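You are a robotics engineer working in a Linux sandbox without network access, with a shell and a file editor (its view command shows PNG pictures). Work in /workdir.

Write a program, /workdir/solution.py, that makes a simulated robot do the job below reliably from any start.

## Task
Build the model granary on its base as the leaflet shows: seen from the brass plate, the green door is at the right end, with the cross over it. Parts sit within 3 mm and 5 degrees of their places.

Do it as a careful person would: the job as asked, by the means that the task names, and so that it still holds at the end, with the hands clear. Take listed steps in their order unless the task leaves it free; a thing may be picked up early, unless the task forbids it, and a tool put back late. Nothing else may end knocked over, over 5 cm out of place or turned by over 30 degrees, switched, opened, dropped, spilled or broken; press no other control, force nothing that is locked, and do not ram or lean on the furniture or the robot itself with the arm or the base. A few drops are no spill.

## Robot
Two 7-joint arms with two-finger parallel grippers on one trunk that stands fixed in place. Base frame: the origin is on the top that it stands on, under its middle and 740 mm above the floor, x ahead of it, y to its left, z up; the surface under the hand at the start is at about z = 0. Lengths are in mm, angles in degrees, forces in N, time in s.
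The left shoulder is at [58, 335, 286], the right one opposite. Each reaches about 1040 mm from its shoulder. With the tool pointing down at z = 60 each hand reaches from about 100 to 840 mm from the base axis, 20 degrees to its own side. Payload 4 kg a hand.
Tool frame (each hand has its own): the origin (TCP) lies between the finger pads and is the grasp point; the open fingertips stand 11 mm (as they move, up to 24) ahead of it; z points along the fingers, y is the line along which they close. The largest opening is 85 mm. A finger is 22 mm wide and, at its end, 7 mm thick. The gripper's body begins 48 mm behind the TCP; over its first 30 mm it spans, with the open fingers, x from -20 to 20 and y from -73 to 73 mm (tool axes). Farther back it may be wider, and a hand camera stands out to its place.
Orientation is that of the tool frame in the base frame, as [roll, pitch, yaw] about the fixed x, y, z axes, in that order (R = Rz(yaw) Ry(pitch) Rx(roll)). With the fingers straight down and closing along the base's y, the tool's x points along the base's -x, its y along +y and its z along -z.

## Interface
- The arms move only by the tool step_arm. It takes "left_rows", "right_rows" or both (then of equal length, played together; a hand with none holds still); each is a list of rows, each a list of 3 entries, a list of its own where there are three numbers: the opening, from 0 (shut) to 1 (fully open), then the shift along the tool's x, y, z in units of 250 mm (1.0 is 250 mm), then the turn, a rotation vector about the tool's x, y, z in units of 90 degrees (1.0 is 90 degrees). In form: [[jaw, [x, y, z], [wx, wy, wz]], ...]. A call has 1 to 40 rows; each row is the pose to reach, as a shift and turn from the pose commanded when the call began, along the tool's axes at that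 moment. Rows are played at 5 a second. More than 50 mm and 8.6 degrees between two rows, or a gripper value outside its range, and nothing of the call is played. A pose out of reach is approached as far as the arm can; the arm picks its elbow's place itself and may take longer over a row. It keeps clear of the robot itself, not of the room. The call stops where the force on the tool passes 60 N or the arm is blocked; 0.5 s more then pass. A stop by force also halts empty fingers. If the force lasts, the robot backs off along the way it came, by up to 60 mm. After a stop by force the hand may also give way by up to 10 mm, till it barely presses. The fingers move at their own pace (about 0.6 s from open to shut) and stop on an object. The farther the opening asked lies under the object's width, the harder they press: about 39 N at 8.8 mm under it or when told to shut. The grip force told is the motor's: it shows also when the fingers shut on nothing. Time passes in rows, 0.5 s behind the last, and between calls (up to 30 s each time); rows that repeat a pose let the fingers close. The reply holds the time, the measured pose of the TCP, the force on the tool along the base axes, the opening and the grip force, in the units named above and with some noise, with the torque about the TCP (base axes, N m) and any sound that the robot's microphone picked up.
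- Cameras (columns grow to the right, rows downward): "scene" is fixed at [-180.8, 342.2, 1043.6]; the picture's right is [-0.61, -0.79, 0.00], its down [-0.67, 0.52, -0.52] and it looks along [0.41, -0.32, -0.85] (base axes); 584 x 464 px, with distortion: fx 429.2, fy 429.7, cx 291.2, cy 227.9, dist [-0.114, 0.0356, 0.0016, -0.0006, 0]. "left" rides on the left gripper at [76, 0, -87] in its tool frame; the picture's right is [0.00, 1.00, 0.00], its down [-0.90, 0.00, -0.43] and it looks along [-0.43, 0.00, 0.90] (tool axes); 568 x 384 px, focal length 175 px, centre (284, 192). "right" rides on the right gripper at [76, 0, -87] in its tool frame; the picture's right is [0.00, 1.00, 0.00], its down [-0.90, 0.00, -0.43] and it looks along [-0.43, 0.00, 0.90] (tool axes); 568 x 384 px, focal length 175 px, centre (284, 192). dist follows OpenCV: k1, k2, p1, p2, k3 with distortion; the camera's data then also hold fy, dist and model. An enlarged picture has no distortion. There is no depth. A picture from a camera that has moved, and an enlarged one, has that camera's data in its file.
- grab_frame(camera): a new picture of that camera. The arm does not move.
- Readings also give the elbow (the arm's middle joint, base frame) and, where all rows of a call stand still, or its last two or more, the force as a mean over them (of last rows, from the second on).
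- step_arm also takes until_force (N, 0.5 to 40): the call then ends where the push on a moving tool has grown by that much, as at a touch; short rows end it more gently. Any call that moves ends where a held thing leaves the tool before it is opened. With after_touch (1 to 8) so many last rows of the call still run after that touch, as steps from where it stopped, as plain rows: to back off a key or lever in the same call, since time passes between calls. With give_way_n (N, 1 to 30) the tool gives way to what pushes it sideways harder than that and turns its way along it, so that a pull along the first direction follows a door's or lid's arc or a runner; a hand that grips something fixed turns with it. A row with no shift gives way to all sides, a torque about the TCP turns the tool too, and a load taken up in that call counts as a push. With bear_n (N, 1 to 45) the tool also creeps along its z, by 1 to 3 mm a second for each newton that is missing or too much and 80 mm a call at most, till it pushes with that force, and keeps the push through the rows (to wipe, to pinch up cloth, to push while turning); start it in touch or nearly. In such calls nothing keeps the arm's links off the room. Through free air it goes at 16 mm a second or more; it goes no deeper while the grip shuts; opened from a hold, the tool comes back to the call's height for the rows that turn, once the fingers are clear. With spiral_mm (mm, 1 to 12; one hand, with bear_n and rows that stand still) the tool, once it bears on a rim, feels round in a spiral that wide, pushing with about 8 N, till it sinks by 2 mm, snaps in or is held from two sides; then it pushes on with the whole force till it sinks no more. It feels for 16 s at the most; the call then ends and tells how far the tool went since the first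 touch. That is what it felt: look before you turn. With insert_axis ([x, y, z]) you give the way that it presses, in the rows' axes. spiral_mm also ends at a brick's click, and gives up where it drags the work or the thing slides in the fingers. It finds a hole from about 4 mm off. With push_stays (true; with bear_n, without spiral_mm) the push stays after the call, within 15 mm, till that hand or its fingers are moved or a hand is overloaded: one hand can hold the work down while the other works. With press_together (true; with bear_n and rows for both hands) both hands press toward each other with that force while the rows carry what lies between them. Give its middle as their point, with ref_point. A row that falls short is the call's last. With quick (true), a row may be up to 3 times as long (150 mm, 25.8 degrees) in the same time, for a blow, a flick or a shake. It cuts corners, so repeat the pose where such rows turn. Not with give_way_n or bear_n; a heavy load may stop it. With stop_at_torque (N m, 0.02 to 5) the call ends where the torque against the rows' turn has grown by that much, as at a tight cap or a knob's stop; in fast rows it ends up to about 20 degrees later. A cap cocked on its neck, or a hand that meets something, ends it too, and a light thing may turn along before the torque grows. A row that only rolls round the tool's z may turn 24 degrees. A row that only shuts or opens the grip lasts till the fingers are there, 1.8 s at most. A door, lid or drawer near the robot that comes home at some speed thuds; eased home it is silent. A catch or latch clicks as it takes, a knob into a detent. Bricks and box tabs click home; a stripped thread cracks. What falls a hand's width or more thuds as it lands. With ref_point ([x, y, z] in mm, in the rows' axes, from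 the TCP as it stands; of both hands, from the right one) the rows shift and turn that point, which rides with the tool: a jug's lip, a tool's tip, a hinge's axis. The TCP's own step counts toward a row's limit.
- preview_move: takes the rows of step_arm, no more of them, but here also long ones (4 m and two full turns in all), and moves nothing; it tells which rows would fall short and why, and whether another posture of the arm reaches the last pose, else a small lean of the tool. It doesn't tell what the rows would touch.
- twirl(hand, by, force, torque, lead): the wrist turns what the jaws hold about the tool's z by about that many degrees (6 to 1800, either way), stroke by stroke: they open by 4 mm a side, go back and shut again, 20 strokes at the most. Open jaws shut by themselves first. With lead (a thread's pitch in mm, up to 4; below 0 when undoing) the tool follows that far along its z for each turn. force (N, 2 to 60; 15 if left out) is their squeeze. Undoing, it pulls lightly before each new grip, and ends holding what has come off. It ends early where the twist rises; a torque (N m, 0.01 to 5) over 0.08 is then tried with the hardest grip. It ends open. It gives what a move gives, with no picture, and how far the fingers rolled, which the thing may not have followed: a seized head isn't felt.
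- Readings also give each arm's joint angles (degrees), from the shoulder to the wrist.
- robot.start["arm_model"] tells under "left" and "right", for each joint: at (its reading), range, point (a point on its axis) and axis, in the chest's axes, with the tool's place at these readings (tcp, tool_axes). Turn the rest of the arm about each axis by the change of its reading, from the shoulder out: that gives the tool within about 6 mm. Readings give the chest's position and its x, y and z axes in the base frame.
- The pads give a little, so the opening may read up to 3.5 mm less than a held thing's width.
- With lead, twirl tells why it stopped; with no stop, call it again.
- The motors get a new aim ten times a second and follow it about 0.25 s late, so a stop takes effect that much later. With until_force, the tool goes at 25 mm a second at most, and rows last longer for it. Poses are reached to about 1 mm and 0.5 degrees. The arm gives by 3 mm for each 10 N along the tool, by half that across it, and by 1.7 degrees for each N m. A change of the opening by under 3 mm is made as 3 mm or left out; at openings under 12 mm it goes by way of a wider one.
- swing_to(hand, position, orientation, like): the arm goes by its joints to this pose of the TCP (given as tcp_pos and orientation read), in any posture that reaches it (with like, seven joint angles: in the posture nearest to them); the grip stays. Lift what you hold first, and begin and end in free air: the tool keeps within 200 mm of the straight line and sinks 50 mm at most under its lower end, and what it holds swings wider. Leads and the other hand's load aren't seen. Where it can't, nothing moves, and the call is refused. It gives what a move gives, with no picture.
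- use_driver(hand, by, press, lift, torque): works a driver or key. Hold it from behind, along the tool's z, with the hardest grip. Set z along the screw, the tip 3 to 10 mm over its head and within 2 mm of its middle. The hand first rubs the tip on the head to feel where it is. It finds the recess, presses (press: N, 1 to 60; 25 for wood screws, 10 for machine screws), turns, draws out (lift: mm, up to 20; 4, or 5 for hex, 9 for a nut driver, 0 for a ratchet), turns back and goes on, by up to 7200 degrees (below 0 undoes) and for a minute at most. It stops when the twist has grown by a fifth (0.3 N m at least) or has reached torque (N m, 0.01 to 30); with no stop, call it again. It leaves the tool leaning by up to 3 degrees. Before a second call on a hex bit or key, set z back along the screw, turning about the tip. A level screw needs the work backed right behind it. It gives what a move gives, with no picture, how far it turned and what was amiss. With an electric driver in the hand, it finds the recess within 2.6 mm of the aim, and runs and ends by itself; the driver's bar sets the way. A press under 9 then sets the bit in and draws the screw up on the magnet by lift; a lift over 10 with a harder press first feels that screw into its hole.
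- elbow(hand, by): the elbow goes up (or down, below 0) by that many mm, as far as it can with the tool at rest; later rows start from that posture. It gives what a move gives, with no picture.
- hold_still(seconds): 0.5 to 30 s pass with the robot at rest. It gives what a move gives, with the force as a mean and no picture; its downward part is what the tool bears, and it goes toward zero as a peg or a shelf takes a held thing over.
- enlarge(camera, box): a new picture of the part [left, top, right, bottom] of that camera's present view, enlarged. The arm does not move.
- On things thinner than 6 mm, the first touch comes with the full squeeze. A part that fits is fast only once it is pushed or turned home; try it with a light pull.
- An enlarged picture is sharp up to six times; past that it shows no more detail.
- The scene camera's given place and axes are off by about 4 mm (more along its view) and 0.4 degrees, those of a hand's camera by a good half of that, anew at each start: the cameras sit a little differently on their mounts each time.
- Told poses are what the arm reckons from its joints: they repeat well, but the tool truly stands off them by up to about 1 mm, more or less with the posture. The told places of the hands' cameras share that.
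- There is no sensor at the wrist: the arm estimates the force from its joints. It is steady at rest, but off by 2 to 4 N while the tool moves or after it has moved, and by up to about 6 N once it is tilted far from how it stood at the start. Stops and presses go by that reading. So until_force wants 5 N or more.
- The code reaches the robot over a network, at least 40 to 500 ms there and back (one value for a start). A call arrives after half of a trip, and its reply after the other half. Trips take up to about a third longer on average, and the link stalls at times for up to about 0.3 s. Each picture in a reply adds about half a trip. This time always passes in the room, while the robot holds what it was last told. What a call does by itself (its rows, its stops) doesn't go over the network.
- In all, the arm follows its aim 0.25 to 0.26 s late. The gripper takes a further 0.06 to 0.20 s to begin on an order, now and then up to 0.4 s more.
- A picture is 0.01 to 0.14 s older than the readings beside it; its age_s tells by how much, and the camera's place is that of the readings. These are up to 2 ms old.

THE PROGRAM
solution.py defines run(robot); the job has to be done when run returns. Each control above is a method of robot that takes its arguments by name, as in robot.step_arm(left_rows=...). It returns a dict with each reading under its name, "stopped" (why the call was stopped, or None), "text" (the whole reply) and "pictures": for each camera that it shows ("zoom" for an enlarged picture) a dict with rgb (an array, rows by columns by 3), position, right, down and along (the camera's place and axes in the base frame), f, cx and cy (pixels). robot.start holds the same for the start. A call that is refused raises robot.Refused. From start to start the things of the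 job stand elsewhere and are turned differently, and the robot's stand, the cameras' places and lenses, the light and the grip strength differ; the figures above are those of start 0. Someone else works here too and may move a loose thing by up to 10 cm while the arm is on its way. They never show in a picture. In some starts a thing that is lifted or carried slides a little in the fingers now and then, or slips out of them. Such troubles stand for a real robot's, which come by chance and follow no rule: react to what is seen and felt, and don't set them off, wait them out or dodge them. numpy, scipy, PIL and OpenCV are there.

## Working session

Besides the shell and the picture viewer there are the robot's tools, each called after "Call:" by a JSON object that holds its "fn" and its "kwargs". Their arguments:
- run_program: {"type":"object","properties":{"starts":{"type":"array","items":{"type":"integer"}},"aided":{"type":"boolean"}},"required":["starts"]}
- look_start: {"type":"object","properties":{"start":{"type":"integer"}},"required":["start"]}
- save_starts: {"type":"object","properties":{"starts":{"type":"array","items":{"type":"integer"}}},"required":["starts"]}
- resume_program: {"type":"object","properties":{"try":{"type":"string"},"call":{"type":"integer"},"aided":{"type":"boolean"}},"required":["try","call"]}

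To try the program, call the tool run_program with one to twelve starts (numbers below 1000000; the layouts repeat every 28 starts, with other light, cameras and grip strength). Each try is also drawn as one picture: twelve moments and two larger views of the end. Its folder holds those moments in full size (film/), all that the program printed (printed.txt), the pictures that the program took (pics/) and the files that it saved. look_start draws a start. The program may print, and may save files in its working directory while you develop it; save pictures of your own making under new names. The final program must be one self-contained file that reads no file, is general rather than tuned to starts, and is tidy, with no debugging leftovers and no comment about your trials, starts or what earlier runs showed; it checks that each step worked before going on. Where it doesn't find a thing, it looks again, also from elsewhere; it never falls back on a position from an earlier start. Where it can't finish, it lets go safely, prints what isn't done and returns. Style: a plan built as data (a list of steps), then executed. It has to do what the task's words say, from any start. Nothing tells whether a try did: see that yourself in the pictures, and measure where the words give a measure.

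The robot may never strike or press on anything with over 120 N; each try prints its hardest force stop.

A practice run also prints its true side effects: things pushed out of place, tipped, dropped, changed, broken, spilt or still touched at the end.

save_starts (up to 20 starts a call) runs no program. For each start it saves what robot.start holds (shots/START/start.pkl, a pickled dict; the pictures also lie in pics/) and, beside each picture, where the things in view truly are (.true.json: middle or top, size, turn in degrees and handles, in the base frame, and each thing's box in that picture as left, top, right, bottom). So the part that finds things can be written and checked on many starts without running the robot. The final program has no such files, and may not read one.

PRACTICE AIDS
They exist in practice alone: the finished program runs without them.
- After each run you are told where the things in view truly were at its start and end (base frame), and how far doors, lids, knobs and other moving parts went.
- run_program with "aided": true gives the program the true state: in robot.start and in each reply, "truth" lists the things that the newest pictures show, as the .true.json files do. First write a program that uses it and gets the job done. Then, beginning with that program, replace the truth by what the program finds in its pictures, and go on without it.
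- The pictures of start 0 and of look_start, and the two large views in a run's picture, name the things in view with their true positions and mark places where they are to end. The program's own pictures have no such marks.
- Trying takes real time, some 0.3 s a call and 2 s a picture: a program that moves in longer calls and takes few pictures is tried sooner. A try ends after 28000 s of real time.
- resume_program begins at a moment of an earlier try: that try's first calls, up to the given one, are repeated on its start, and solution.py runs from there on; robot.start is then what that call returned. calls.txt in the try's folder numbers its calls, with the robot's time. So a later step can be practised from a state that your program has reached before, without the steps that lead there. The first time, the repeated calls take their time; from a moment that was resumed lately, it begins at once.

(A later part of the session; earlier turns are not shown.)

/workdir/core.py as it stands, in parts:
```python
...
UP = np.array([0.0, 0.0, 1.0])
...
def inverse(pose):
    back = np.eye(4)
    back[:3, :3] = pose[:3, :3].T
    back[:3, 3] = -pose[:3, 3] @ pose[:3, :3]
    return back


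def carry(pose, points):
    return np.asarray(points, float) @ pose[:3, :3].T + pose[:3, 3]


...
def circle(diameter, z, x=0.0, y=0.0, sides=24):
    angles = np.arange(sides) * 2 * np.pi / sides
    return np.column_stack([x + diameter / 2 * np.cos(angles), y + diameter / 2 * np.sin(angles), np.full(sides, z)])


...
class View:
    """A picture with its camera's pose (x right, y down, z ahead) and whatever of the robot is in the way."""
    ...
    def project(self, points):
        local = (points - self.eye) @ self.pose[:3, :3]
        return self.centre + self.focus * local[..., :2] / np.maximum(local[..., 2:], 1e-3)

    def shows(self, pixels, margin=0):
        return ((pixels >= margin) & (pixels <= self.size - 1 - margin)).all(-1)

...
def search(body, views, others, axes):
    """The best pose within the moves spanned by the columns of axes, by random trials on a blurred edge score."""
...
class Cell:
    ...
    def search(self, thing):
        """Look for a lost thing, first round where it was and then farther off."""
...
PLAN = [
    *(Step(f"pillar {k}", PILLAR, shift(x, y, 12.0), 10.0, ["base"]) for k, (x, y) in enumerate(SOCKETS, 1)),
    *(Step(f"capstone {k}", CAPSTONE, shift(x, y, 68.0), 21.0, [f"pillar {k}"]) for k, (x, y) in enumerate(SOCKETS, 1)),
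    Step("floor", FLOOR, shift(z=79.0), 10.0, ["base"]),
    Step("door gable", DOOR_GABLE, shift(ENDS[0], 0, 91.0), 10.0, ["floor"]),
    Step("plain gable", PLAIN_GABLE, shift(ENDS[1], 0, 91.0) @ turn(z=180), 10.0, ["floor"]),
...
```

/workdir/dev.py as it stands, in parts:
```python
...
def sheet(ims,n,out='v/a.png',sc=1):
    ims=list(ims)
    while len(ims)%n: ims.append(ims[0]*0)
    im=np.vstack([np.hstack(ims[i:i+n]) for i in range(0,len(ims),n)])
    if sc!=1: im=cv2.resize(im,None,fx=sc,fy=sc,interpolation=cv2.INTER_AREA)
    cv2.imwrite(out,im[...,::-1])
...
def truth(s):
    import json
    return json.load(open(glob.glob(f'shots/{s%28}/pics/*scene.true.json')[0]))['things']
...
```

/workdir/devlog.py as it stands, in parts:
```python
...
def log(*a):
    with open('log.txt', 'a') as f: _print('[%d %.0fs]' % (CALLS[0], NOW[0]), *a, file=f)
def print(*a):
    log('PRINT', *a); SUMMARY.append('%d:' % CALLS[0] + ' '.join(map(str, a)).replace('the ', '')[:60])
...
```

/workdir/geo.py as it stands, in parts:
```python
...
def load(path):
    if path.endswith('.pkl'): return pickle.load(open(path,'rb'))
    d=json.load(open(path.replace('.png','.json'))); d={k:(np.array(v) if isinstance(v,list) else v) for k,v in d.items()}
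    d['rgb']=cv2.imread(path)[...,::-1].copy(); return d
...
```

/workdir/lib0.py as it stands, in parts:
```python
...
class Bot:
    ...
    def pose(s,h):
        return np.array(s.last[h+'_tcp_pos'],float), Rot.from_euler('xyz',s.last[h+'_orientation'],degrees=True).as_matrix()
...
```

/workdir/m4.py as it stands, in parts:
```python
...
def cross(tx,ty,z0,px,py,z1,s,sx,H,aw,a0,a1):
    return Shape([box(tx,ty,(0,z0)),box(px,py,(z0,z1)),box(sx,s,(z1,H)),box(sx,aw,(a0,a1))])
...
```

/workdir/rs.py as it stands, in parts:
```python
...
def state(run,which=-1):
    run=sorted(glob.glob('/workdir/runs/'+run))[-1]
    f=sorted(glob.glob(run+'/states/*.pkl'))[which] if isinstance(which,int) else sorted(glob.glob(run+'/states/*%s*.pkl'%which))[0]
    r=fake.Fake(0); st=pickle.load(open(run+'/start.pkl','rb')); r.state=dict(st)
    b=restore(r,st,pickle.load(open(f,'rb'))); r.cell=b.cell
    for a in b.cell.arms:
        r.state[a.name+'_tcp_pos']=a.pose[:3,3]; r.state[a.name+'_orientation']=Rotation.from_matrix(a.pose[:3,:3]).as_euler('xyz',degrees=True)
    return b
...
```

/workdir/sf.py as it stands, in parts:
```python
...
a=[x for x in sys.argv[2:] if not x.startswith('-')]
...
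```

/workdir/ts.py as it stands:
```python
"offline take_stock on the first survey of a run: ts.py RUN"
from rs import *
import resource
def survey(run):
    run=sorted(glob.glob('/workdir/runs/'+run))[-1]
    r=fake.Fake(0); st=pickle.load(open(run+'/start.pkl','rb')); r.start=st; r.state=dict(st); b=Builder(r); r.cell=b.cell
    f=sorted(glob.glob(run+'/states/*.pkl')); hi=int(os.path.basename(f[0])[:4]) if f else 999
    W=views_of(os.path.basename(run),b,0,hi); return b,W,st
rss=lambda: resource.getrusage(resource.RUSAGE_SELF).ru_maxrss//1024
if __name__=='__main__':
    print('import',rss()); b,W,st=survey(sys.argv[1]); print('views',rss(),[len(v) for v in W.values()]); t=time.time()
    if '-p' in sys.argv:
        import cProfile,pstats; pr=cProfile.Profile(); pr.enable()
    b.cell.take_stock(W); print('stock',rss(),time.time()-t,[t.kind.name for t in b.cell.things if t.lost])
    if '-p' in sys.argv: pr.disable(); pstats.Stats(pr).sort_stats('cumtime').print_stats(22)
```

```bash
cd /workdir; export OMP_NUM_THREADS=1; cat > t31.py <<'E'
from ts import *
import dev
b,W,st=survey('017_start12'); c=b.cell
ims=[]
def lines(v,o,rim,offs):
    im=cv2.resize(v.rgb,None,fx=1.3,fy=1.3); im=np.clip(im*1.4,0,255).astype(np.uint8); o3=np.array([*o,0]); t=np.cross(UP,o3)
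    for d,z,col in [(0,0,(255,255,0))]+[(d,-740,col) for d,col in zip(offs,((255,0,0),(0,255,0),(0,0,255),(255,0,255)))]:
        P=np.array([(rim+d)*o3+s*t+z*UP for s in range(-1500,1500,25)]); P=P[(P-v.eye)@v.pose[:3,2]>30]
        for u in v.project(P)*1.3: cv2.circle(im,tuple(np.clip(u,-9999,9999).astype(int)),1,col,-1)
    return im
ims.append(lines(View(st['pictures']['scene']),c.outward[2],763,(0,50,100,150))[:499,:738])
R=W[c.arms[1]]
best=sorted(R,key=lambda v:-v.shows(v.project(np.array([536*np.array([*c.outward[1],0])+s*np.cross(UP,[*c.outward[1],0])-740*UP for s in range(-1500,1500,25)]))).sum())[:3]
ims+=[lines(v,c.outward[1],436,(0,50,100,150)) for v in best]
dev.sheet(ims,2)
E
python3 t31.py
```

```text
(no output)
```

View /workdir/v/a.png

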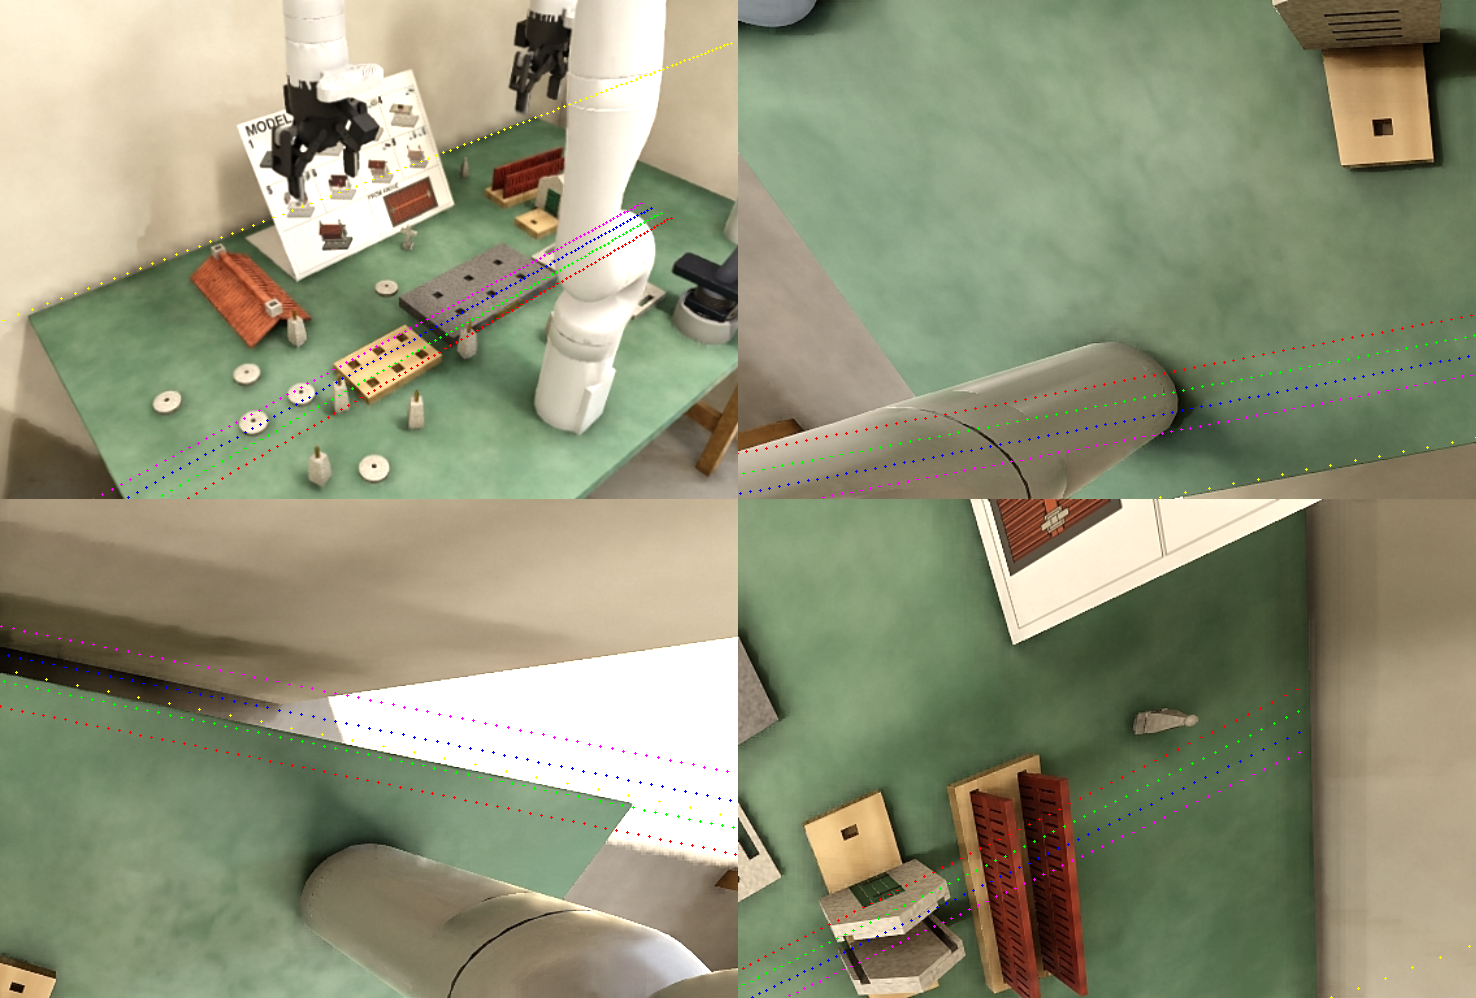

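```bash
cd /workdir; grep -A45 'STEP front wall' runs/017_start20/log.txt | head -62 | cut -c1-190
```

```text
[520 669s] STEP front wall
[520 669s]  pick wall [ 428.22 -622.98    6.7 ] right cost 0.1 tilt 0 width 6.1 exit [0. 0. 1.] to [ 234.97 -236.75   91.3 ]
[529 683s]    fit#79 measure wall moved [ 0.26  0.04 -0.59  0.    0.    0.11] su 0.90 n 207
[530 684s]    home_in err [-0.28 -0.16  0.94 -0.13 -0.25 -0.26]
[531 686s]    descend short 0.0 err [-0.48 -0.16  1.03 -0.13 -0.25 -0.16] F [-0.4 -0.3  0.9]
[532 687s]    jaw -3.9 -> 5.9 22N F [-0.7 -0.2  0.9]
[535 690s]    fit#80 measure_load wall moved [-0.05  0.25 -0.73  0.31  0.24 -0.02] su 0.84 n 75
[541 698s]    fit#81 measure door gable moved [-0.21  0.29 -0.27  0.   -0.   -0.08] su 0.80 n 280
[541 698s]    fit#82 measure plain gable moved [-0.73  0.06 -0.41  0.    0.    0.15] su 0.66 n 144
[542 698s]    fit#83 measure_load wall moved [ 0.05  0.69 -0.33 -1.19 -0.04 -0.01] su 0.77 n 70
[544 700s]    home_in err [ 0.26  0.11 -0.36  0.07 -0.19  0.02]
[545 703s]    descend short 0.0 err [ 0.26  0.01 -0.26  0.07 -0.19  0.02] F [-1.3  0.  -0.3]
[546 708s]    step_arm STOP stopped in row 25 (right hand): the force on the tool changed by as much as was asked; the commanded pose now  []
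[546 708s]    descend short 7.4 err [ 1.06  0.31  7.34 -0.14 -0.26 -0.08] F [-0.3  0.1  0.1]
[547 708s]    fit#84 measure_load wall moved [-0.05 -0.4  -0.51  1.61 -0.21  0.13] su 0.75 n 77
[550 711s]    fit#85 measure wall moved [-0.03 -0.15 -0.19 -0.11 -0.01 -0.09] su 0.87 n 91
[550 711s] PRINT front wall: the wall sits askew
[550 711s] STEP front wall
[550 711s]  pick wall [ 235.44 -237.19   97.3 ] right cost 0.1 tilt 9 width 6.1 exit [0. 0. 1.] to [ 234.49 -236.66   90.97]
[558 721s]    fit#86 measure wall moved [-0.13  2.71 -2.01 -0.   -0.    0.35] su 0.71 n 225
[560 723s]    home_in err [ 0.25 -0.14 -0.21 -0.    0.06  0.03]
[561 725s]    descend short 0.0 err [ 0.25 -0.04  0.18 -0.1   0.07  0.03] F [-0.4 -0.5  0.3]
[562 726s]    jaw -3.9 -> 5.9 22N F [-0.7 -0.4  0.2]
[565 731s]    fit#87 measure_load wall moved [-0.01 -0.25 -0.42 -0.12  0.12  0.  ] su 0.69 n 81
[571 735s]    fit#88 measure door gable moved [ 0.86 -0.96 -0.53  0.    0.   -0.21] su 0.63 n 192
[571 735s]    fit#89 measure plain gable moved [ 0.17 -0.59  0.4  -0.   -0.   -0.18] su 0.79 n 279
[572 735s]    fit#90 measure_load wall moved [-0.01 -0.03 -0.88 -1.63  0.2   0.09] su 0.79 n 85
[573 736s]    home_in err [ 0.2   0.18  0.47 -0.16  0.1   0.07]
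[574 739s]    descend short 0.0 err [-0.3   0.88  1.17 -0.35  0.22 -0.14] F [-1.   1.3  3.8]
[575 742s]    step_arm STOP stopped in row 14 (right hand): the force on the tool changed by as much as was asked; the commanded pose now  []
[575 742s]    descend short 35.1 err [-0.4   0.28 35.07 -0.35  0.22 -0.14] F [-0.5  0.7  0.3]
[576 742s]    fit#91 measure_load wall moved [ 0.01 -0.    0.12 -0.14  0.08 -0.32] su 0.60 n 77
[579 745s]    fit#92 measure wall moved [-0.24 -0.58  0.    0.37 -0.23 -0.07] su 0.69 n 91
[579 745s] PRINT front wall: the wall sits askew
[579 745s] STEP front wall
[579 745s]  pick wall [ 234.08 -238.33  126.11] right cost 0.1 tilt 10 width 6.1 exit [0. 0. 1.] to [ 234.99 -237.54   90.9 ]
[586 750s]    fit#93 measure wall moved [-0.27  0.49 -0.04 -0.   -0.    0.57] su 0.45 n 225
[588 752s]    home_in err [-0.27  0.09  0.15 -0.03 -0.17  0.17]
[589 754s]    descend short 0.0 err [-0.07 -0.21 -0.26 -0.04 -0.27  0.09] F [-1.1 -0.7  0.3]
[590 755s]    jaw -3.9 -> 5.9 22N F [-1.4 -0.4  0.3]
[593 760s]    fit#94 measure_load wall moved [ 0.04  0.66  0.2  -2.15  0.1   0.75] su 0.75 n 80
[599 764s]    fit#95 measure door gable moved [ 0.1  -0.31 -0.19  0.   -0.   -0.17] su 0.62 n 164
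[599 764s]    fit#96 measure plain gable moved [-0.13 -0.13 -0.    0.    0.    0.01] su 0.80 n 274
[600 764s]    fit#97 measure_load wall moved [-0.04 -0.3   0.36  0.86 -0.12  0.11] su 0.66 n 74
[601 765s]    home_in err [-0.05 -0.24 -0.44  0.02 -0.01  0.16]
[602 768s]    descend short 0.0 err [-0.55 -0.14 -0.04  0.04  0.09  0.14] F [-1.8  0.9  1.6]
[603 771s]    step_arm STOP stopped in row 13 (right hand): the force on the tool changed by as much as was asked; the commanded pose now  []
[603 771s]    descend short 37.0 err [-0.75  0.66 36.96 -0.37  0.05 -0.04] F [-0.8  0.7  1.4]
[604 771s]    fit#98 measure_load wall moved [-0.24 -1.49  0.04  3.36 -0.57  0.06] su 0.67 n 69
[607 774s]    fit#99 measure wall moved [ 0.29  1.65  0.03 -1.89  0.33 -0.35] su 0.62 n 95
[607 774s] PRINT front wall: the wall sits askew
[607 774s] STEP front wall
[607 774s]  pick wall [ 234.31 -237.4   127.77] right cost 0.1 tilt 9 width 6.1 exit [0. 0. 1.] to [ 234.98 -237.8    90.8 ]
[614 779s]    fit#100 measure wall moved [ 0.04 -3.37 -0.01  0.    0.   -0.52] su 0.49 n 223
[616 781s]    home_in err [-0.05  0.1  -0.26  0.22 -0.14  0.11]
[617 783s]    descend short 0.0 err [ 0.05  0.1   0.42  0.24 -0.05 -0.  ] F [-0.1  0.2  0.3]
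[618 784s]    jaw -3.9 -> 5.9 22N F [-0.3  0.3  0.3]
[621 790s]    fit#101 measure_load wall moved [-0.01  0.32  0.28 -1.41 -0.04  0.79] su 0.79 n 77
[627 793s]    fit#102 measure door gable moved [-0.03 -0.12  0.06 -0.   -0.   -0.04] su 0.63 n 168
[627 793s]    fit#103 measure plain gable moved [-0.17  0.08  0.35 -0.   -0.   -0.04] su 0.82 n 280
[628 793s]    fit#104 measure_load wall moved [ 0.06  0.32  0.33 -0.66  0.17  0.14] su 0.62 n 76
[630 796s]    home_in err [ 0.18 -0.47 -0.02  0.07  0.22  0.18]
```

```bash
cd /workdir; cat sf.py dev.py | cut -c1-260
```

```text
from dev import *
import sys
a=[x for x in sys.argv[2:] if not x.startswith('-')]
run=sorted(glob.glob('runs/'+sys.argv[1]))[-1]
if '-v' in sys.argv: sheet([draw(runview(run,int(n)),[],gain=1.3) for n in a],min(len(a),2 if len(a)<5 else 3),sc=1 if len(a)<5 else .75)
else: showfits(run,list(map(int,a)),2 if '-2' in sys.argv else 3,prior='-p' in sys.argv,sc=1 if '-2' in sys.argv else .75)
from core import *
import pickle, glob
from scipy.optimize import least_squares
np.set_printoptions(precision=2,suppress=True,linewidth=160)
def loadview(f,mount=np.eye(4)):
    d=pickle.load(open(f,'rb')); P=d['pose']
    v=View(dict(rgb=d['rgb'],right=P[:3,0],down=P[:3,1],along=P[:3,2],position=P[:3,3],f=d['focus'],cx=d['centre'][0]+.5,cy=d['centre'][1]+.5),mount,[Body(s,d['tool']) for s in gripper(d['width'])])
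    v.told=P; v.tool=d['tool']; v.name=f.split('/')[-1][:-4]; v.d=d; return v
def draw(v,bodies,sc=1,others=(),col=(255,0,255),gain=1.0):
    im=cv2.resize(v.rgb,None,fx=sc,fy=sc,interpolation=cv2.INTER_CUBIC) if sc!=1 else v.rgb.copy()
    if gain!=1: im=np.clip(im*float(gain),0,255).astype(np.uint8)
    for b in bodies:
        P,_=edge_points(b,v,[o for o in bodies if o is not b]+list(others),5.0/sc)
        for u in v.project(P): cv2.circle(im,tuple(np.round(((u+.5)*sc-.5)*8).astype(int)),5,col,-1,cv2.LINE_AA,3)
    cv2.putText(im,getattr(v,'name',''),(3,14),0,.5,(255,255,0),1)
    return im
def sheet(ims,n,out='v/a.png',sc=1):
    ims=list(ims)
    while len(ims)%n: ims.append(ims[0]*0)
    im=np.vstack([np.hstack(ims[i:i+n]) for i in range(0,len(ims),n)])
    if sc!=1: im=cv2.resize(im,None,fx=sc,fy=sc,interpolation=cv2.INTER_AREA)
    cv2.imwrite(out,im[...,::-1])
def vray(v,u,w): return unit(v.pose[:3,:3]@np.array([(u-v.centre[0])/v.focus,(w-v.centre[1])/v.focus,1]))
def vonz(v,u,w,z): d=vray(v,u,w); return v.eye+d*(z-v.eye[2])/d[2]
def vtri(*obs):
    A=np.zeros((3,3)); b=np.zeros(3)
    for v,u,w in obs:
        d=vray(v,u,w); M=np.eye(3)-np.outer(d,d); A+=M; b+=M@v.eye
    return np.linalg.solve(A,b)
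def ba(fn,par,pose,views,slack=(1,1,0,0,0,1),mount=None,fixed=(),reaches=(10,6,4,3),pervis=0.4,others=()):
    """fit shape parameters, pose, (mount) and a small offset per camera pose"""
    par=dict(par); keys=[k for k in par if k not in fixed]; ax=freedom(slack,pose)
    groups=sorted({tuple(v.tool[:3,3].round(0)) for v in views}); gi=[groups.index(tuple(v.tool[:3,3].round(0))) for v in views]
    base=[v.told if mount is not None else v.pose.copy() for v in views]
    x0=np.concatenate([[par[k] for k in keys],np.zeros(ax.shape[1]),np.zeros(6),np.zeros(3*len(groups))]); x=x0.copy()
    n1=len(keys); n2=n1+ax.shape[1]; cache={}
    def state(x):
        key=tuple(x[:n1])
        if key not in cache: cache[key]=fn(**{**par,**dict(zip(keys,x[:n1]))})
        M=nudge(np.eye(4),x[n2:n2+6]) if mount is not None else np.eye(4)
        for v,b,g in zip(views,base,gi):
            v.pose=shift(*x[n2+6+3*g:n2+9+3*g])@b@M; v.eye=v.pose[:3,3]
        return Body(cache[key],nudge(pose,ax@x[n1:n2])),M
    for reach in reaches:
        body,_=state(x); meas=[]
        for v in views:
            t=trace(body,v,list(others),reach,9.0)
            if t is None: meas.append(None); continue
            o,m=nearest_edges(t); k=m>.3
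            meas.append((t.pixels[k]+t.normals[k]*o[k,None],t.points[k],np.sqrt(m[k]),t.normals[k]))
        def res(x):
            body,_=state(x); E=carry(body.pose,body.shape.edges[:,:2]); out=[]
            for v,m in zip(views,meas):
                if m is None or not len(m[0]): continue
                px,P,w,nr=m; d=E[:,1]-E[:,0]; Q=v.project(E); dq=unit(Q[:,1]-Q[:,0])
                t=np.clip(((P[:,None]-E[:,0])*d).sum(2)/(d*d).sum(1),0,1)
                dist=np.linalg.norm(P[:,None]-E[:,0]-t[...,None]*d,axis=2)+5*np.abs(nr@dq.T)
                e=dist.argmin(1); n=dq[e]@np.array([[0,1],[-1,0.]]); n*=np.sign((n*nr).sum(1))[:,None]
                out.append(((px-Q[e,0])*n).sum(1)*w)
            out+= [(x[:n1]-x0[:n1])/10,x[n2:n2+6]/[3,3,3,.3,.3,.3],x[n2+6:]/pervis*3]
            return np.concatenate(out)
        for it in range(4):
            r=res(x); J=np.stack([(res(x+1e-2*e)-r)/1e-2 for e in np.eye(len(x))],1); J[np.abs(J)>60]=0
            w=1/(1+(r/(reach/4))**2); npri=len(x)-ax.shape[1]; w[-npri:]=1
            x=x-np.linalg.solve((J.T*w)@J+1e-3*np.eye(len(x)),(J.T*w)@r)
    body,M=state(x); par.update(zip(keys,x[:n1]))
    print({k:round(float(v),2) for k,v in par.items()}); print('pose',body.pose[:3,3],offset(np.eye(4),body.pose)[3:],'medres',np.median(np.abs(r)).round(2),'view offs rms',x[n2+6:].std().round(2))
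    if mount is not None: print('mount',x[n2:n2+6], 'offs',x[n2+6:])
    return par,body,M
def toview(d,mount=np.eye(4)):
    P=d['pose']; v=View(dict(rgb=d['rgb'],right=P[:3,0],down=P[:3,1],along=P[:3,2],position=P[:3,3],f=d['focus'],cx=d['centre'][0]+.5,cy=d['centre'][1]+.5),mount,[Body(s,d['tool']) for s in gripper(d['width'])])
    v.tool=d['tool']; v.d=d; v.hand=d['hand']; v.name=d['hand']; return v
def survey(s):
    D=pickle.load(open(sorted(glob.glob(f'runs/*_start{s}/survey.pkl'))[-1],'rb'))
    return [toview(d) for d in D if 'fingers' not in d],[toview(d) for d in D if 'fingers' in d]
def truth(s):
    import json
    return json.load(open(glob.glob(f'shots/{s%28}/pics/*scene.true.json')[0]))['things']
def survey2(s):
    "fake cell and the views of a saved first survey"
    import fake
    D=pickle.load(open(sorted(glob.glob(f'runs/*_start{s}/survey2.pkl'))[-1],'rb'))
    r=fake.Fake(s); r.start=D['start']; r.state=dict(r.start); c=Cell(r); r.cell=c
    W={a:[] for a in c.arms}
    for d in D['views']:
        v=toview(d)
        for a,(p,e,w) in zip(c.arms,d['arms']): a.pose,a.elbow,a.width=p,e,w
        c.screened(v); W[[a for a in c.arms if a.name==d['hand']][0]].append(v)
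    return r,c,W
KINDS={k.name:k for k in globals().values() if isinstance(k,Kind)}
def loadfound(s):
    r,c,W=survey2(s); T,M=pickle.load(open(f'/tmp/found{s}.pkl','rb'))
    c.things=[Thing(KINDS[n],p) for n,p in T]
    for a,m in zip(c.arms,M):
        a.mount=m; a.tint=table_tint(W[a])
        for v in W[a]: v.remount(m); v.tint=a.tint
    return r,c,W
def mosaic(c,V,level=5,cell=1.25):
    g=Grid(c.corners.min(0),c.corners.max(0),cell); acc=0; w=0
    for v in V:
        ok=(~ndimage.binary_dilation(v.silhouette(v.screens),iterations=3)).astype(np.float32)
        wt=g.rectify(v,ok,level)*( (v.eye[2]/np.linalg.norm(np.dstack([g.points-v.eye[:2],np.full(g.points.shape[:2],v.eye[2])]),axis=2))**20)
        acc=acc+g.rectify(v,v.rgb.astype(np.float32),level)*wt[...,None]; w=w+wt
    im=np.clip(acc/(w[...,None]+1e-9),0,255).astype(np.uint8).copy()
    for th in c.things:
        p=((carry(th.pose,th.shape.corners)[:,:2]-g.low)/cell).astype(np.int32); cv2.polylines(im,[cv2.convexHull(p)],True,(255,0,255),1)
    return np.ascontiguousarray(im.transpose(1,0,2)[::-1,::-1])
def runview(run,n,screens=3):
    d=pickle.load(open(f'{run}/views/{n:04d}.pkl','rb')); d['rgb']=cv2.imdecode(d['jpg'],-1); v=toview(d,d['mount']); v.tint=d['tint']; v.name=f"{n} {d['hand']}"
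    if d['load'] and screens>2: v.screens.append(Body(KINDS[d['load'][0]].shape,d['tool']@d['load'][1]))
    return v
def showfits(run,ids,cols=3,gain=1.3,prior=False,sc=1):
    F=pickle.load(open(f'{run}/fits.pkl','rb')); ims=[]
    for i in ids:
        f=F[i]
        for n,k in zip(f['views'],f['screens']):
            v=runview(run,n,k); v.name=f"#{i} {v.name} {f['kind']} su {f['support']:.2f}"
            ims.append(draw(v,[Body(KINDS[f['kind']].shape,f['prior' if prior else 'pose'])],others=[Body(KINDS[a].shape,b) for a,b in f['others']],gain=gain))
    sheet(ims,min(cols,len(ims)),sc=sc)
```

```bash
cd /workdir; export OMP_NUM_THREADS=1; python3 sf.py 017_start20 81 83 84 85 91 -2; python3 - <<'E'
import cv2
im=cv2.imread('/workdir/v/a.png'); print(im.shape)
E
```

```text
(1152, 1136, 3)
```

View /workdir/v/a.png

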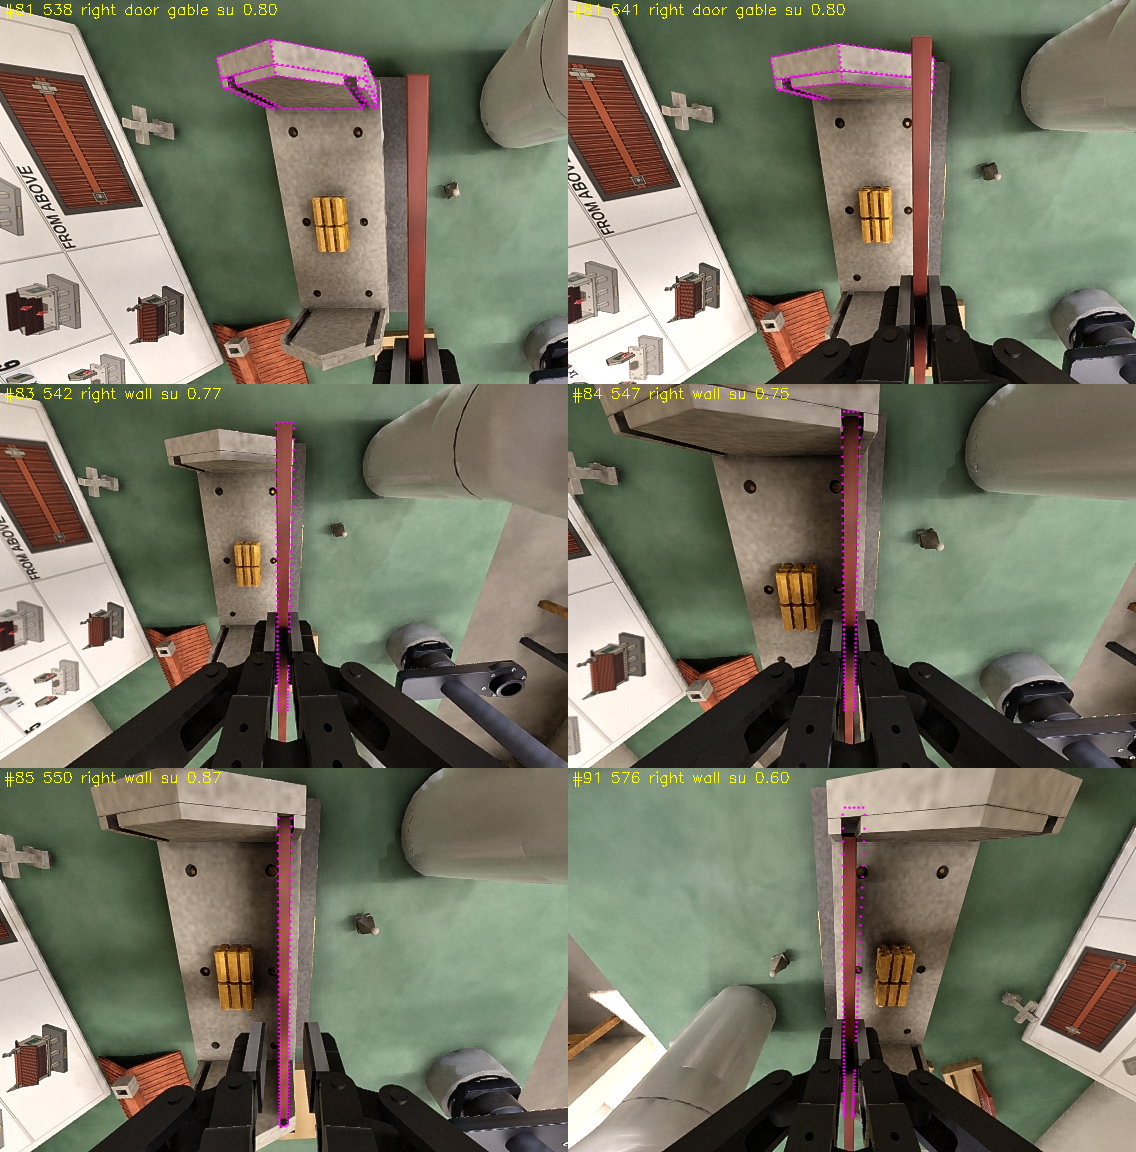

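```bash
cd /workdir; export OMP_NUM_THREADS=1; cat > t32.py <<'E'
import re,glob,sys,numpy as np
for f in sorted(glob.glob('runs/%s/log.txt'%sys.argv[1])):
    out=[]; n=0
    for l in open(f):
        if ' pick ' in l: tilt=re.search(r'tilt (\d+)',l)[1]; k=0
        m=re.search(r'\[(\d+) .*measure_load (.*) moved \[(.*)\] su (\S+)',l)
        if m:
            v=np.array(m[3].split(),float); n+=1; k+=1
            if (np.linalg.norm(v[:3])>2 or np.linalg.norm(v[3:5])>2.5) and m[2]!='wall' and k<3: out.append('%s %s/%s.%d xy%.1f z%.1f r%.1f su%s'%(m[1],m[2][:4],tilt,k,np.linalg.norm(v[:2]),v[2],np.linalg.norm(v[3:5]),m[4][1:]))
        if 'SLIP' in l: out.append('SLIP '+l.split('SLIP')[1].strip()[:5]+l.split()[0])
    print(f.split('/')[1],n,' | '.join(out))
E
python3 t32.py '01[67]*'
```

```text
016_start0 76 SLIP capst[309
016_start1 10 
016_start11 23 220 pill/10.2 xy1.3 z-1.7 r1.4 su.67
016_start15 20 SLIP pilla[91
016_start2 17 SLIP pilla[89
016_start3 70 
017_start12 0 
017_start14 43 
017_start16 42 
017_start18 42 183 pill/20.2 xy0.9 z-1.9 r1.2 su.55 | 202 pill/0.1 xy0.8 z-2.0 r0.6 su.64 | SLIP pilla[204 | SLIP capst[369 | SLIP capst[406
017_start20 46 191 pill/0.2 xy0.2 z-2.4 r0.3 su.83 | 487 door/0.2 xy0.2 z-3.3 r1.9 su.53
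017_start4 47 692 cros/1.1 xy1.0 z-2.2 r0.2 su.59
017_start5 32 121 pill/0.1 xy0.0 z-2.1 r0.3 su.78 | 175 pill/0.2 xy7.1 z-3.3 r6.4 su.28 | SLIP pilla[177 | 333 caps/0.1 xy0.2 z-2.1 r0.1 su.74 | 495 floo/0.2 xy0.2 z-2.7 r0.3 su.76 | 544 plai/0.1 xy1.0 z0.1 r2.8 su.23 | 544 plai/0.2 xy2.0 z0.2 r5.6 su.21 | SLIP plain[546
017_start8 51 500 door/0.2 xy0.7 z-3.7 r0.3 su.81 | 676 roof/0.2 xy2.1 z-2.4 r2.4 su.62 | 739 pinn/10.2 xy1.6 z-0.7 r4.0 su.81
017_start9 40 
```

```bash
cd /workdir; for f in runs/01[67]*/log.txt; do grep -n 'SLIP' $f | cut -d: -f1 | while read n; do echo "$(echo $f | cut -d/ -f2) $(head -$n $f | grep ' pick ' | tail -1 | cut -c1-75) || $(head -$n $f | grep ' jaw ' | tail -1 | cut -c1-40) || $(sed -n ${n}p $f | tr -s ' ') || $(tail -n +$n $f | grep -m1 ' found ' | cut -c1-85 | tr -s ' ')"; done; done | tr -s ' '; grep -A16 '^#54[345] ' runs/017_start5/replies.txt | grep -i 'step_arm\|enlarge\|right_tcp\|right_gri\|right_fin\|sound\|stop' | cut -c1-150
```

```text
016_start0 [291 352s] pick capstone [346.49 172.18 0. ] left cost 1.0 tilt 0 width || [304 371s] jaw 31.9 -> 40.3 31N F [-0 || [309 377s] SLIP capstone at [381.09 7.63 126.31] width 31.7 || [325 389s] found capstone [380.91 48. 0. ] up [0. 0. 1.] lost []
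016_start15 [73 101s] pick pillar [167.27 31.53 0. ] left cost 0.0 tilt 0 width 20 || [86 156s] jaw 10.8 -> 20.9 31N F [-0. || [91 164s] SLIP pillar at [238.64 82.16 59.42] width 10.8 || [108 188s] found pillar [231.02 72.94 0. ] up [0. 0. 1.] lost []
016_start2 [72 74s] pick pillar [240.03 283.06 0. ] left cost 0.5 tilt 20 width 21 || [84 121s] jaw 11.1 -> 21.3 22N F [-0. || [89 126s] SLIP pillar at [249.13 280.62 58.77] width 10.8 || [108 144s] found pillar [231.8 310.11 12.43] up [-0.84 0.54 -0.06] lost []
017_start18 [189 254s] pick pillar [247.05 120.82 0. ] right cost 0.6 tilt 0 width || [199 265s] jaw 10.8 -> 20.4 35N F [ 1 || [204 269s] SLIP pillar at [315.19 25.46 59.77] width 10.5 || [224 298s] found pillar [251.79 111.57 11.42] up [-0.89 0.46 -0.04] lost []
017_start18 [353 461s] pick capstone [244.64 210.15 0. ] right cost 2.4 tilt 0 widt || [364 474s] jaw 31.9 -> 41.5 35N F [ 1 || [369 479s] SLIP capstone at [245.82 212.1 159.76] width 32.0 || [388 504s] found capstone [247.07 205.37 0. ] up [0. 0. 1.] lost []
017_start18 [388 504s] pick capstone [247.07 205.37 0. ] right cost 2.3 tilt 0 widt || [401 524s] jaw 31.9 -> 40.5 32N F [ 0 || [406 528s] SLIP capstone at [343.94 81.2 125.55] width 31.6 || [423 551s] found capstone [309.59 128.57 0. ] up [0. 0. 1.] lost []
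017_start5 [161 235s] pick pillar [356.33 8.47 0. ] right cost 0.0 tilt 0 width || [172 250s] jaw 10.8 -> 20.7 28N F [-0 || [177 253s] SLIP pillar at [356.7 9.3 37.33] width 10.4 || [196 279s] found pillar [356.16 9.82 0. ] up [0. 0. 1.] lost []
017_start5 [530 712s] pick plain gable [ 489.28 -510.44 16.6 ] right cost 0.0 tilt || [541 727s] jaw 6.0 -> 16.0 27N F [ 0. || [546 731s] SLIP plain gable at [ 488.71 -509.93 136.06] width 6.8 || 
#543 step_arm {'right_rows': 2} time: 729.0
right_tcp_pos: [489.1, -510.1, 134.2]
right_gripper_width: 14.8
right_finger_force: 7.4
#544 enlarge {'camera': 'right', 'box': [142.18337065211043, 130.23080825532372, 420.66357979164684, 318.4991186595173]} 2.04 times; it has an f, cx a
#546 step_arm {'right_rows': 19} time: 731.0
right_tcp_pos: [488.6, -510.1, 218.2]
right_gripper_width: 6.8
right_finger_force: 0.0
```

```bash
cd /workdir; export OMP_NUM_THREADS=1; ls runs/017_start5/views | tail -52 | head -14 | tr '\n' ' '; python3 sf.py 017_start5 -v $(ls runs/017_start5/views | sed 's/.pkl//' | awk '$1>=538' | head -6)
```

```text
0530.pkl 0534.pkl 0537.pkl 0544.pkl 0551.pkl 0552.pkl 0555.pkl 0556.pkl 0559.pkl 0562.pkl 0565.pkl 0566.pkl 0569.pkl 0570.pkl 
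```

View /workdir/v/a.png

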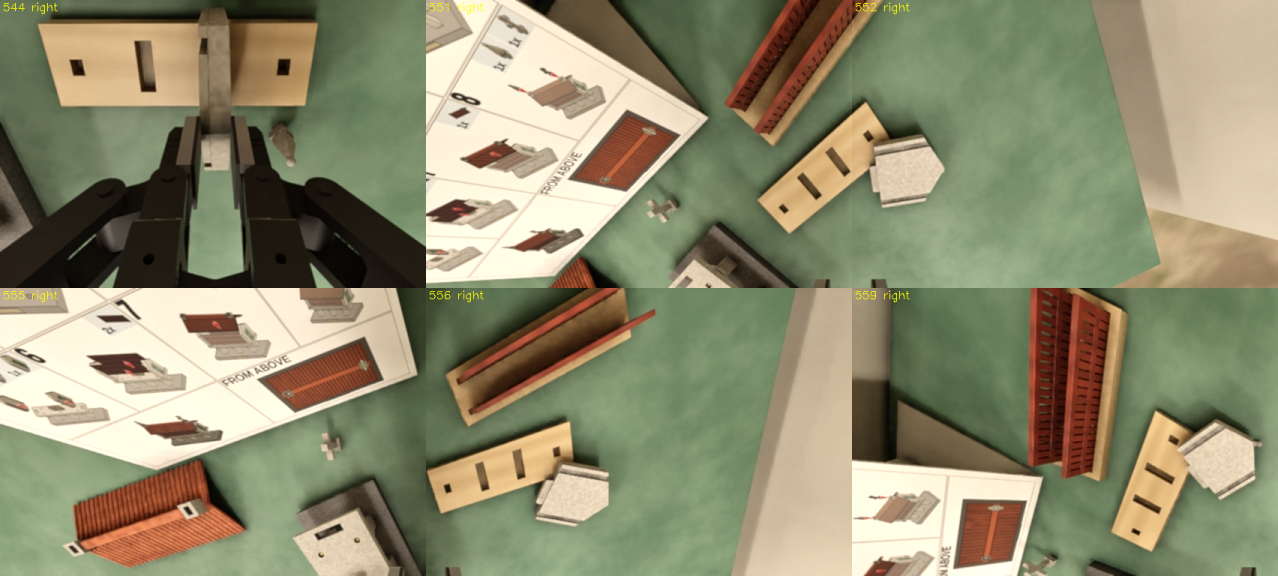

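```bash
cd /workdir
grep -B9 -A0 'does not go in' runs/017_start4/log.txt runs/017_start8/log.txt -h | cut -c1-150 | tr -s ' '; grep -B10 -A6 'cross sits askew' runs/017_start4/log.txt | cut -c1-150| tr -s ' '; for s in 4 8 9 14 16; do grep ' placed ' runs/017_start$s/log.txt | tail -8 | sed 's/.*placed //; s/off.*in base//' | tr -s ' ' | tr '\n' ' '; echo; done
```

```text
[234 311s] descend short 0.0 err [ 0.58 -0.54 -1.72 -0.28 -0.23 0.24] F [0.7 1.1 1.8]
[235 312s] jaw 10.8 -> 20.6 32N F [1.4 1.1 1.1]
[238 314s] fit#26 measure_load pillar moved [-0.39 0.13 1.36 0.47 0.89 -0.05] su 0.65 n 140
[245 324s] fit#27 measure base moved [ 0. -0.06 -0.23 0. 0. -0.03] su 0.81 n 299
[246 324s] fit#28 measure_load pillar moved [ 0.06 0.08 0.54 -0.03 0.4 0.07] su 0.75 n 137
[247 326s] home_in err [ 0.33 -0.05 -0.92 -0.09 -0.32 0.29]
[248 328s] step_arm STOP stopped in row 8 (right hand): the force on the tool changed by as much as was asked; the commanded pose now l []
[248 328s] descend short 7.4 err [-0.17 0.45 7.38 -0.09 -0.32 0.29] F [1.4 0.4 0.6]
[249 328s] fit#29 measure_load pillar moved [ 0.37 0.12 0.6 0.04 0.11 -0.07] su 0.71 n 138
[250 329s] PRINT pillar 6: the pillar does not go in
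--
[214 319s] descend short 0.0 err [ 0.36 -0.81 -1.08 0.08 0.12 0.1 ] F [-0.2 0. -0.2]
[215 320s] jaw 10.8 -> 20.5 39N F [-0.1 0.1 1. ]
[218 323s] fit#21 measure_load pillar moved [ 0.05 -0.1 -1.29 0.38 -0.66 -0.18] su 0.72 n 135
[224 331s] fit#22 measure base moved [-0.2 0.43 -0.19 0. 0. -0.03] su 0.78 n 197
[225 331s] fit#23 measure_load pillar moved [ 0.19 -0.05 0.36 -0.06 0.09 -0.17] su 0.78 n 136
[227 334s] home_in err [ 0.29 -0.35 0.53 0.15 -0.34 0.23]
[228 336s] step_arm STOP stopped in row 8 (left hand): the force on the tool changed by as much as was asked; the commanded pose now li []
[228 336s] descend short 7.9 err [-0.11 -0.65 7.83 0.14 -0.24 0.13] F [-1.1 -0.4 1.1]
[229 336s] fit#24 measure_load pillar moved [-0.01 0.03 0.05 0.03 0.05 0.1 ] su 0.75 n 136
[230 338s] PRINT pillar 5: the pillar does not go in
[661 861s] descend short 0.0 err [-0.25 -0.17 0.35 0.19 0.06 -0.02] F [-1.5 1. 0.4]
[662 863s] jaw -2.1 -> 8.0 35N F [-1.4 1.1 0.7]
[665 865s] fit#99 measure_load cross moved [ 0.67 0.3 -0.29 0.26 -0.9 -0.26] su 0.53 n 122
[671 870s] fit#100 measure roof moved [-0.26 -0.82 -0.09 -0. -0. 0.33] su 0.57 n 475
[672 870s] fit#101 measure_load cross moved [-0.66 -0.09 -0.68 -0.09 0.79 -0.01] su 0.54 n 121
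[674 873s] home_in err [ 0.26 0.11 0.86 -0.07 0.05 0.19]
[675 875s] step_arm STOP stopped in row 8 (right hand): the force on the tool changed by as much as was asked; the commanded pose now l []
[675 875s] descend short 7.0 err [-0.14 0.31 6.96 -0.07 0.05 0.19] F [ 0.1 1. -0.5]
[676 875s] fit#102 measure_load cross moved [-0.2 -0.05 -1.21 0.2 -1.04 0.13] su 0.57 n 121
[679 878s] fit#103 measure cross moved [ 2.23 0.79 -0.47 -0.32 1.79 -0.17] su 0.44 n 121
[679 878s] PRINT cross: the cross sits askew
[679 878s] STEP cross
[679 878s] pick cross [ 375.82 -201.81 201.8 ] right cost 0.0 tilt 1 width 7.9 exit [0. 0. 1.] to [ 373.87 -202.04 196.48]
[686 882s] fit#104 measure cross moved [-1.36 -0.62 -2.07 -0. -0. -0.9 ] su 0.46 n 247
[687 884s] home_in err [ 0.16 -0.51 -0.49 0.01 0.02 0.12]
[688 886s] descend short 0.0 err [ 0.56 -0.41 0.1 0.01 0.02 0.22] F [2.3 1.1 2. ]
[689 887s] jaw -2.1 -> 8.0 34N F [1.6 1.7 2.1]
floor [ 0.88 0.15 79.56] door gable [104.77 -0.54 90.96] plain gable [-104.33 -0.55 91.3 ] front wall [ -0.56 -38.49 92.3 ] back wall [-0.92 36.67 92.24] roof [ 0.88 -1.22 149.85] cross [106.74 -1.24 196.93] pinnacle [-101.82 -1.56 197.41] 
floor [ 0.74 0.15 80. ] door gable [104.9 -2. 92.73] plain gable [-103.03 -0.49 92.6 ] front wall [ 1.41 -38.69 93.85] back wall [ 2.93 37.75 92.99] roof [ 2.74 -0.95 150.22] cross [106.47 -1.16 198.42] pinnacle [-102.69 -0.37 197.89] 
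floor [-0.51 0.65 78.87] door gable [103.67 1.59 90.96] plain gable [-104.04 0.97 90.84] front wall [ 0.7 -36.46 92.57] back wall [ 0.18 39.75 92.08] roof [ -0.52 1.04 150.38] cross [102.75 1.47 196.04] pinnacle [-104.62 1.69 196.5 ] 
floor [ 0.6 -0.32 78.88] door gable [105.64 -1.12 91.02] plain gable [-102.67 -1.21 90.77] front wall [ 2.37 -39.25 92.05] back wall [ 1.38 36.16 92.24] roof [ 1.2 -0.88 150.03] cross [105.59 -0.37 196.81] pinnacle [-102.45 -1.94 197.66] 
floor [-0.38 -0.18 79.07] door gable [103.08 0.57 91.61] plain gable [-104.94 0.36 92.08] front wall [ -0.58 -36.62 92.32] back wall [-1.86 38.93 91.65] roof [ -0.92 0.81 151.34] cross [102.9 1.36 196.65] pinnacle [-105.57 1.21 196.93] 
```

```bash
cd /workdir; export OMP_NUM_THREADS=1; cat > ev.py <<'E'
"true errors of the built parts in the base frame: ev.py RUNGLOB [-m: also my measuring error]"
from rs import *
MID={'pillar':38.5,'capstone':5.5,'floor':18.3,'door gable':42,'plain gable':42,'wall':32.5,'roof':28.7,'cross':30,'pinnacle':27}
for run in sorted(glob.glob('/workdir/runs/'+sys.argv[1])):
    if not os.path.exists(run+'/truth.pkl'): continue
    T=pickle.load(open(run+'/truth.pkl','rb')); S=pickle.load(open(sorted(glob.glob(run+'/states/*end.pkl'))[-1],'rb'))
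    base=S['things'][S['built']['base']][1].copy(); tb=[t for n,t in T if t['name']=='granary base'][-1]; db=base[:2,3]-tb['centre'][:2]
    base[:2,3]-=db-np.clip(db,-.5,.5); base[2,3]=0; out=[]; worst=0
    for st in PLAN:
        if st.name in S['built']:
            kind,pose=S['things'][S['built'][st.name]][:2]; mine=carry(pose,[0,0,MID[kind]])
            c=[t for n,t in T if kind.split()[-1] in t['name'].split()[-1] and np.linalg.norm(np.subtract(t['centre'],mine))<14]
            if not c: out.append(st.name[:4]+'?'); continue
            e=carry(inverse(base),c[-1]['centre'])-carry(st.place,[0,0,MID[kind]]); worst=max(worst,np.linalg.norm(e))
            if np.linalg.norm(e)>1.6 or c[-1]['tilt']>1: out.append('%s(%.1f %.1f %.1f%s)'%(st.name[:4],*e,' t%d'%c[-1]['tilt'] if c[-1]['tilt']>1 else '')+('m'+str((mine-c[-1]['centre']).round(1)) if '-m' in sys.argv else ''))
    print(run.split('/')[-1][4:],len(S['built'])-1,'worst %.1f'%worst,' '.join(out))
E
python3 ev.py '017*' -m | tr -s ' '
```

```text
start14 20 worst 2.0 caps(-1.2 1.5 -0.5)m[0.7 1.1 1.2] caps(-0.4 1.8 -0.5)m[0.4 0.7 1.3] caps(1.1 1.6 -0.5)m[0.2 1. 1.6] door(1.6 -0.4 -0.0)m[-0.7 0.9 -0.5] plai(1.2 -1.3 -0.0)m[-0.5 0.7 -0.8] fron? back? roof? cros? pinn?
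start16 20 worst 1.7 caps(1.4 0.8 -0.5)m[-0.5 -0.1 1.6] plai(-1.2 1.2 -0.0)m[-1.1 0. -1. ] fron? back? roof? cros? pinn?
start18 15 worst 10.9 pill(0.2 -2.4 0.5 t4)m[ 0.3 -4. 0.1] pill(-1.5 -2.7 0.5 t6)m[-0.6 -4.2 -0.4] pill(-0.2 -3.5 1.5 t8)m[ 0.7 -5. -2. ] caps(0.0 -3.4 0.5 t4)m[ 0.9 -4.7 1.1] caps(-1.0 -5.8 0.5 t7)m[ 0.6 -6.8 1.6] caps(0.2 -6.7 0.5 t8)m[ 1.3 -8.5 1.4] floo(0.7 -9.8 4.7 t8)m[ 2.4 -11.1 -4.2] plai(-1.1 2.2 -0.0)m[-1.3 -1.1 0.4]
start20 15 worst 2.3 door(1.6 1.6 -0.0)m[-0.4 -0.1 -0.3]
start4 20 worst 1.4 fron? back? roof? cros? pinn?
start5 14 worst 1.5 
start8 20 worst 2.6 door(1.8 1.9 -0.0)m[ 0.2 0.5 -0.2] fron? back? roof? cros? pinn?
start9 20 worst 2.2 door(0.6 2.1 -0.0)m[-0.8 0.2 -0.8] fron? back? roof? cros? pinn?
```

```bash
cd /workdir; python3 - <<'E'
import pickle,collections
T=pickle.load(open('runs/017_start4/truth.pkl','rb'))
print(collections.Counter(t['name'] for n,t in T)); 
by=collections.defaultdict(list)
for n,t in T: by[n].append(t['name'].split()[-1][:3])
for n in list(by)[-4:]: print(n,' '.join(by[n]))
E
ls runs/017_start4/pics | tail -4; ls runs/017_start4/film | tail -5
```

```text
Counter({'granary pillar': 4422, 'pillar capstone': 4422, 'granary base': 737, 'granary floor': 737, 'door gable': 737, 'plain gable': 737})
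734 bas pil cap pil cap pil cap pil cap pil cap pil cap flo gab gab
735 bas pil cap pil cap pil cap pil cap pil cap pil cap flo gab gab
736 bas pil cap pil cap pil cap pil cap pil cap pil cap flo gab gab
737 bas pil cap pil cap pil cap pil cap pil cap pil cap flo gab gab
779_zoom.json
779_zoom.png
788_zoom.json
788_zoom.png
07_399s.png
08_499s.png
09_691s.png
10_807s.png
11_936s.png
```

```bash
cd /workdir; export OMP_NUM_THREADS=1; python3 sf.py 017_start4 100 101 103 -2
```

```text
(no output)
```

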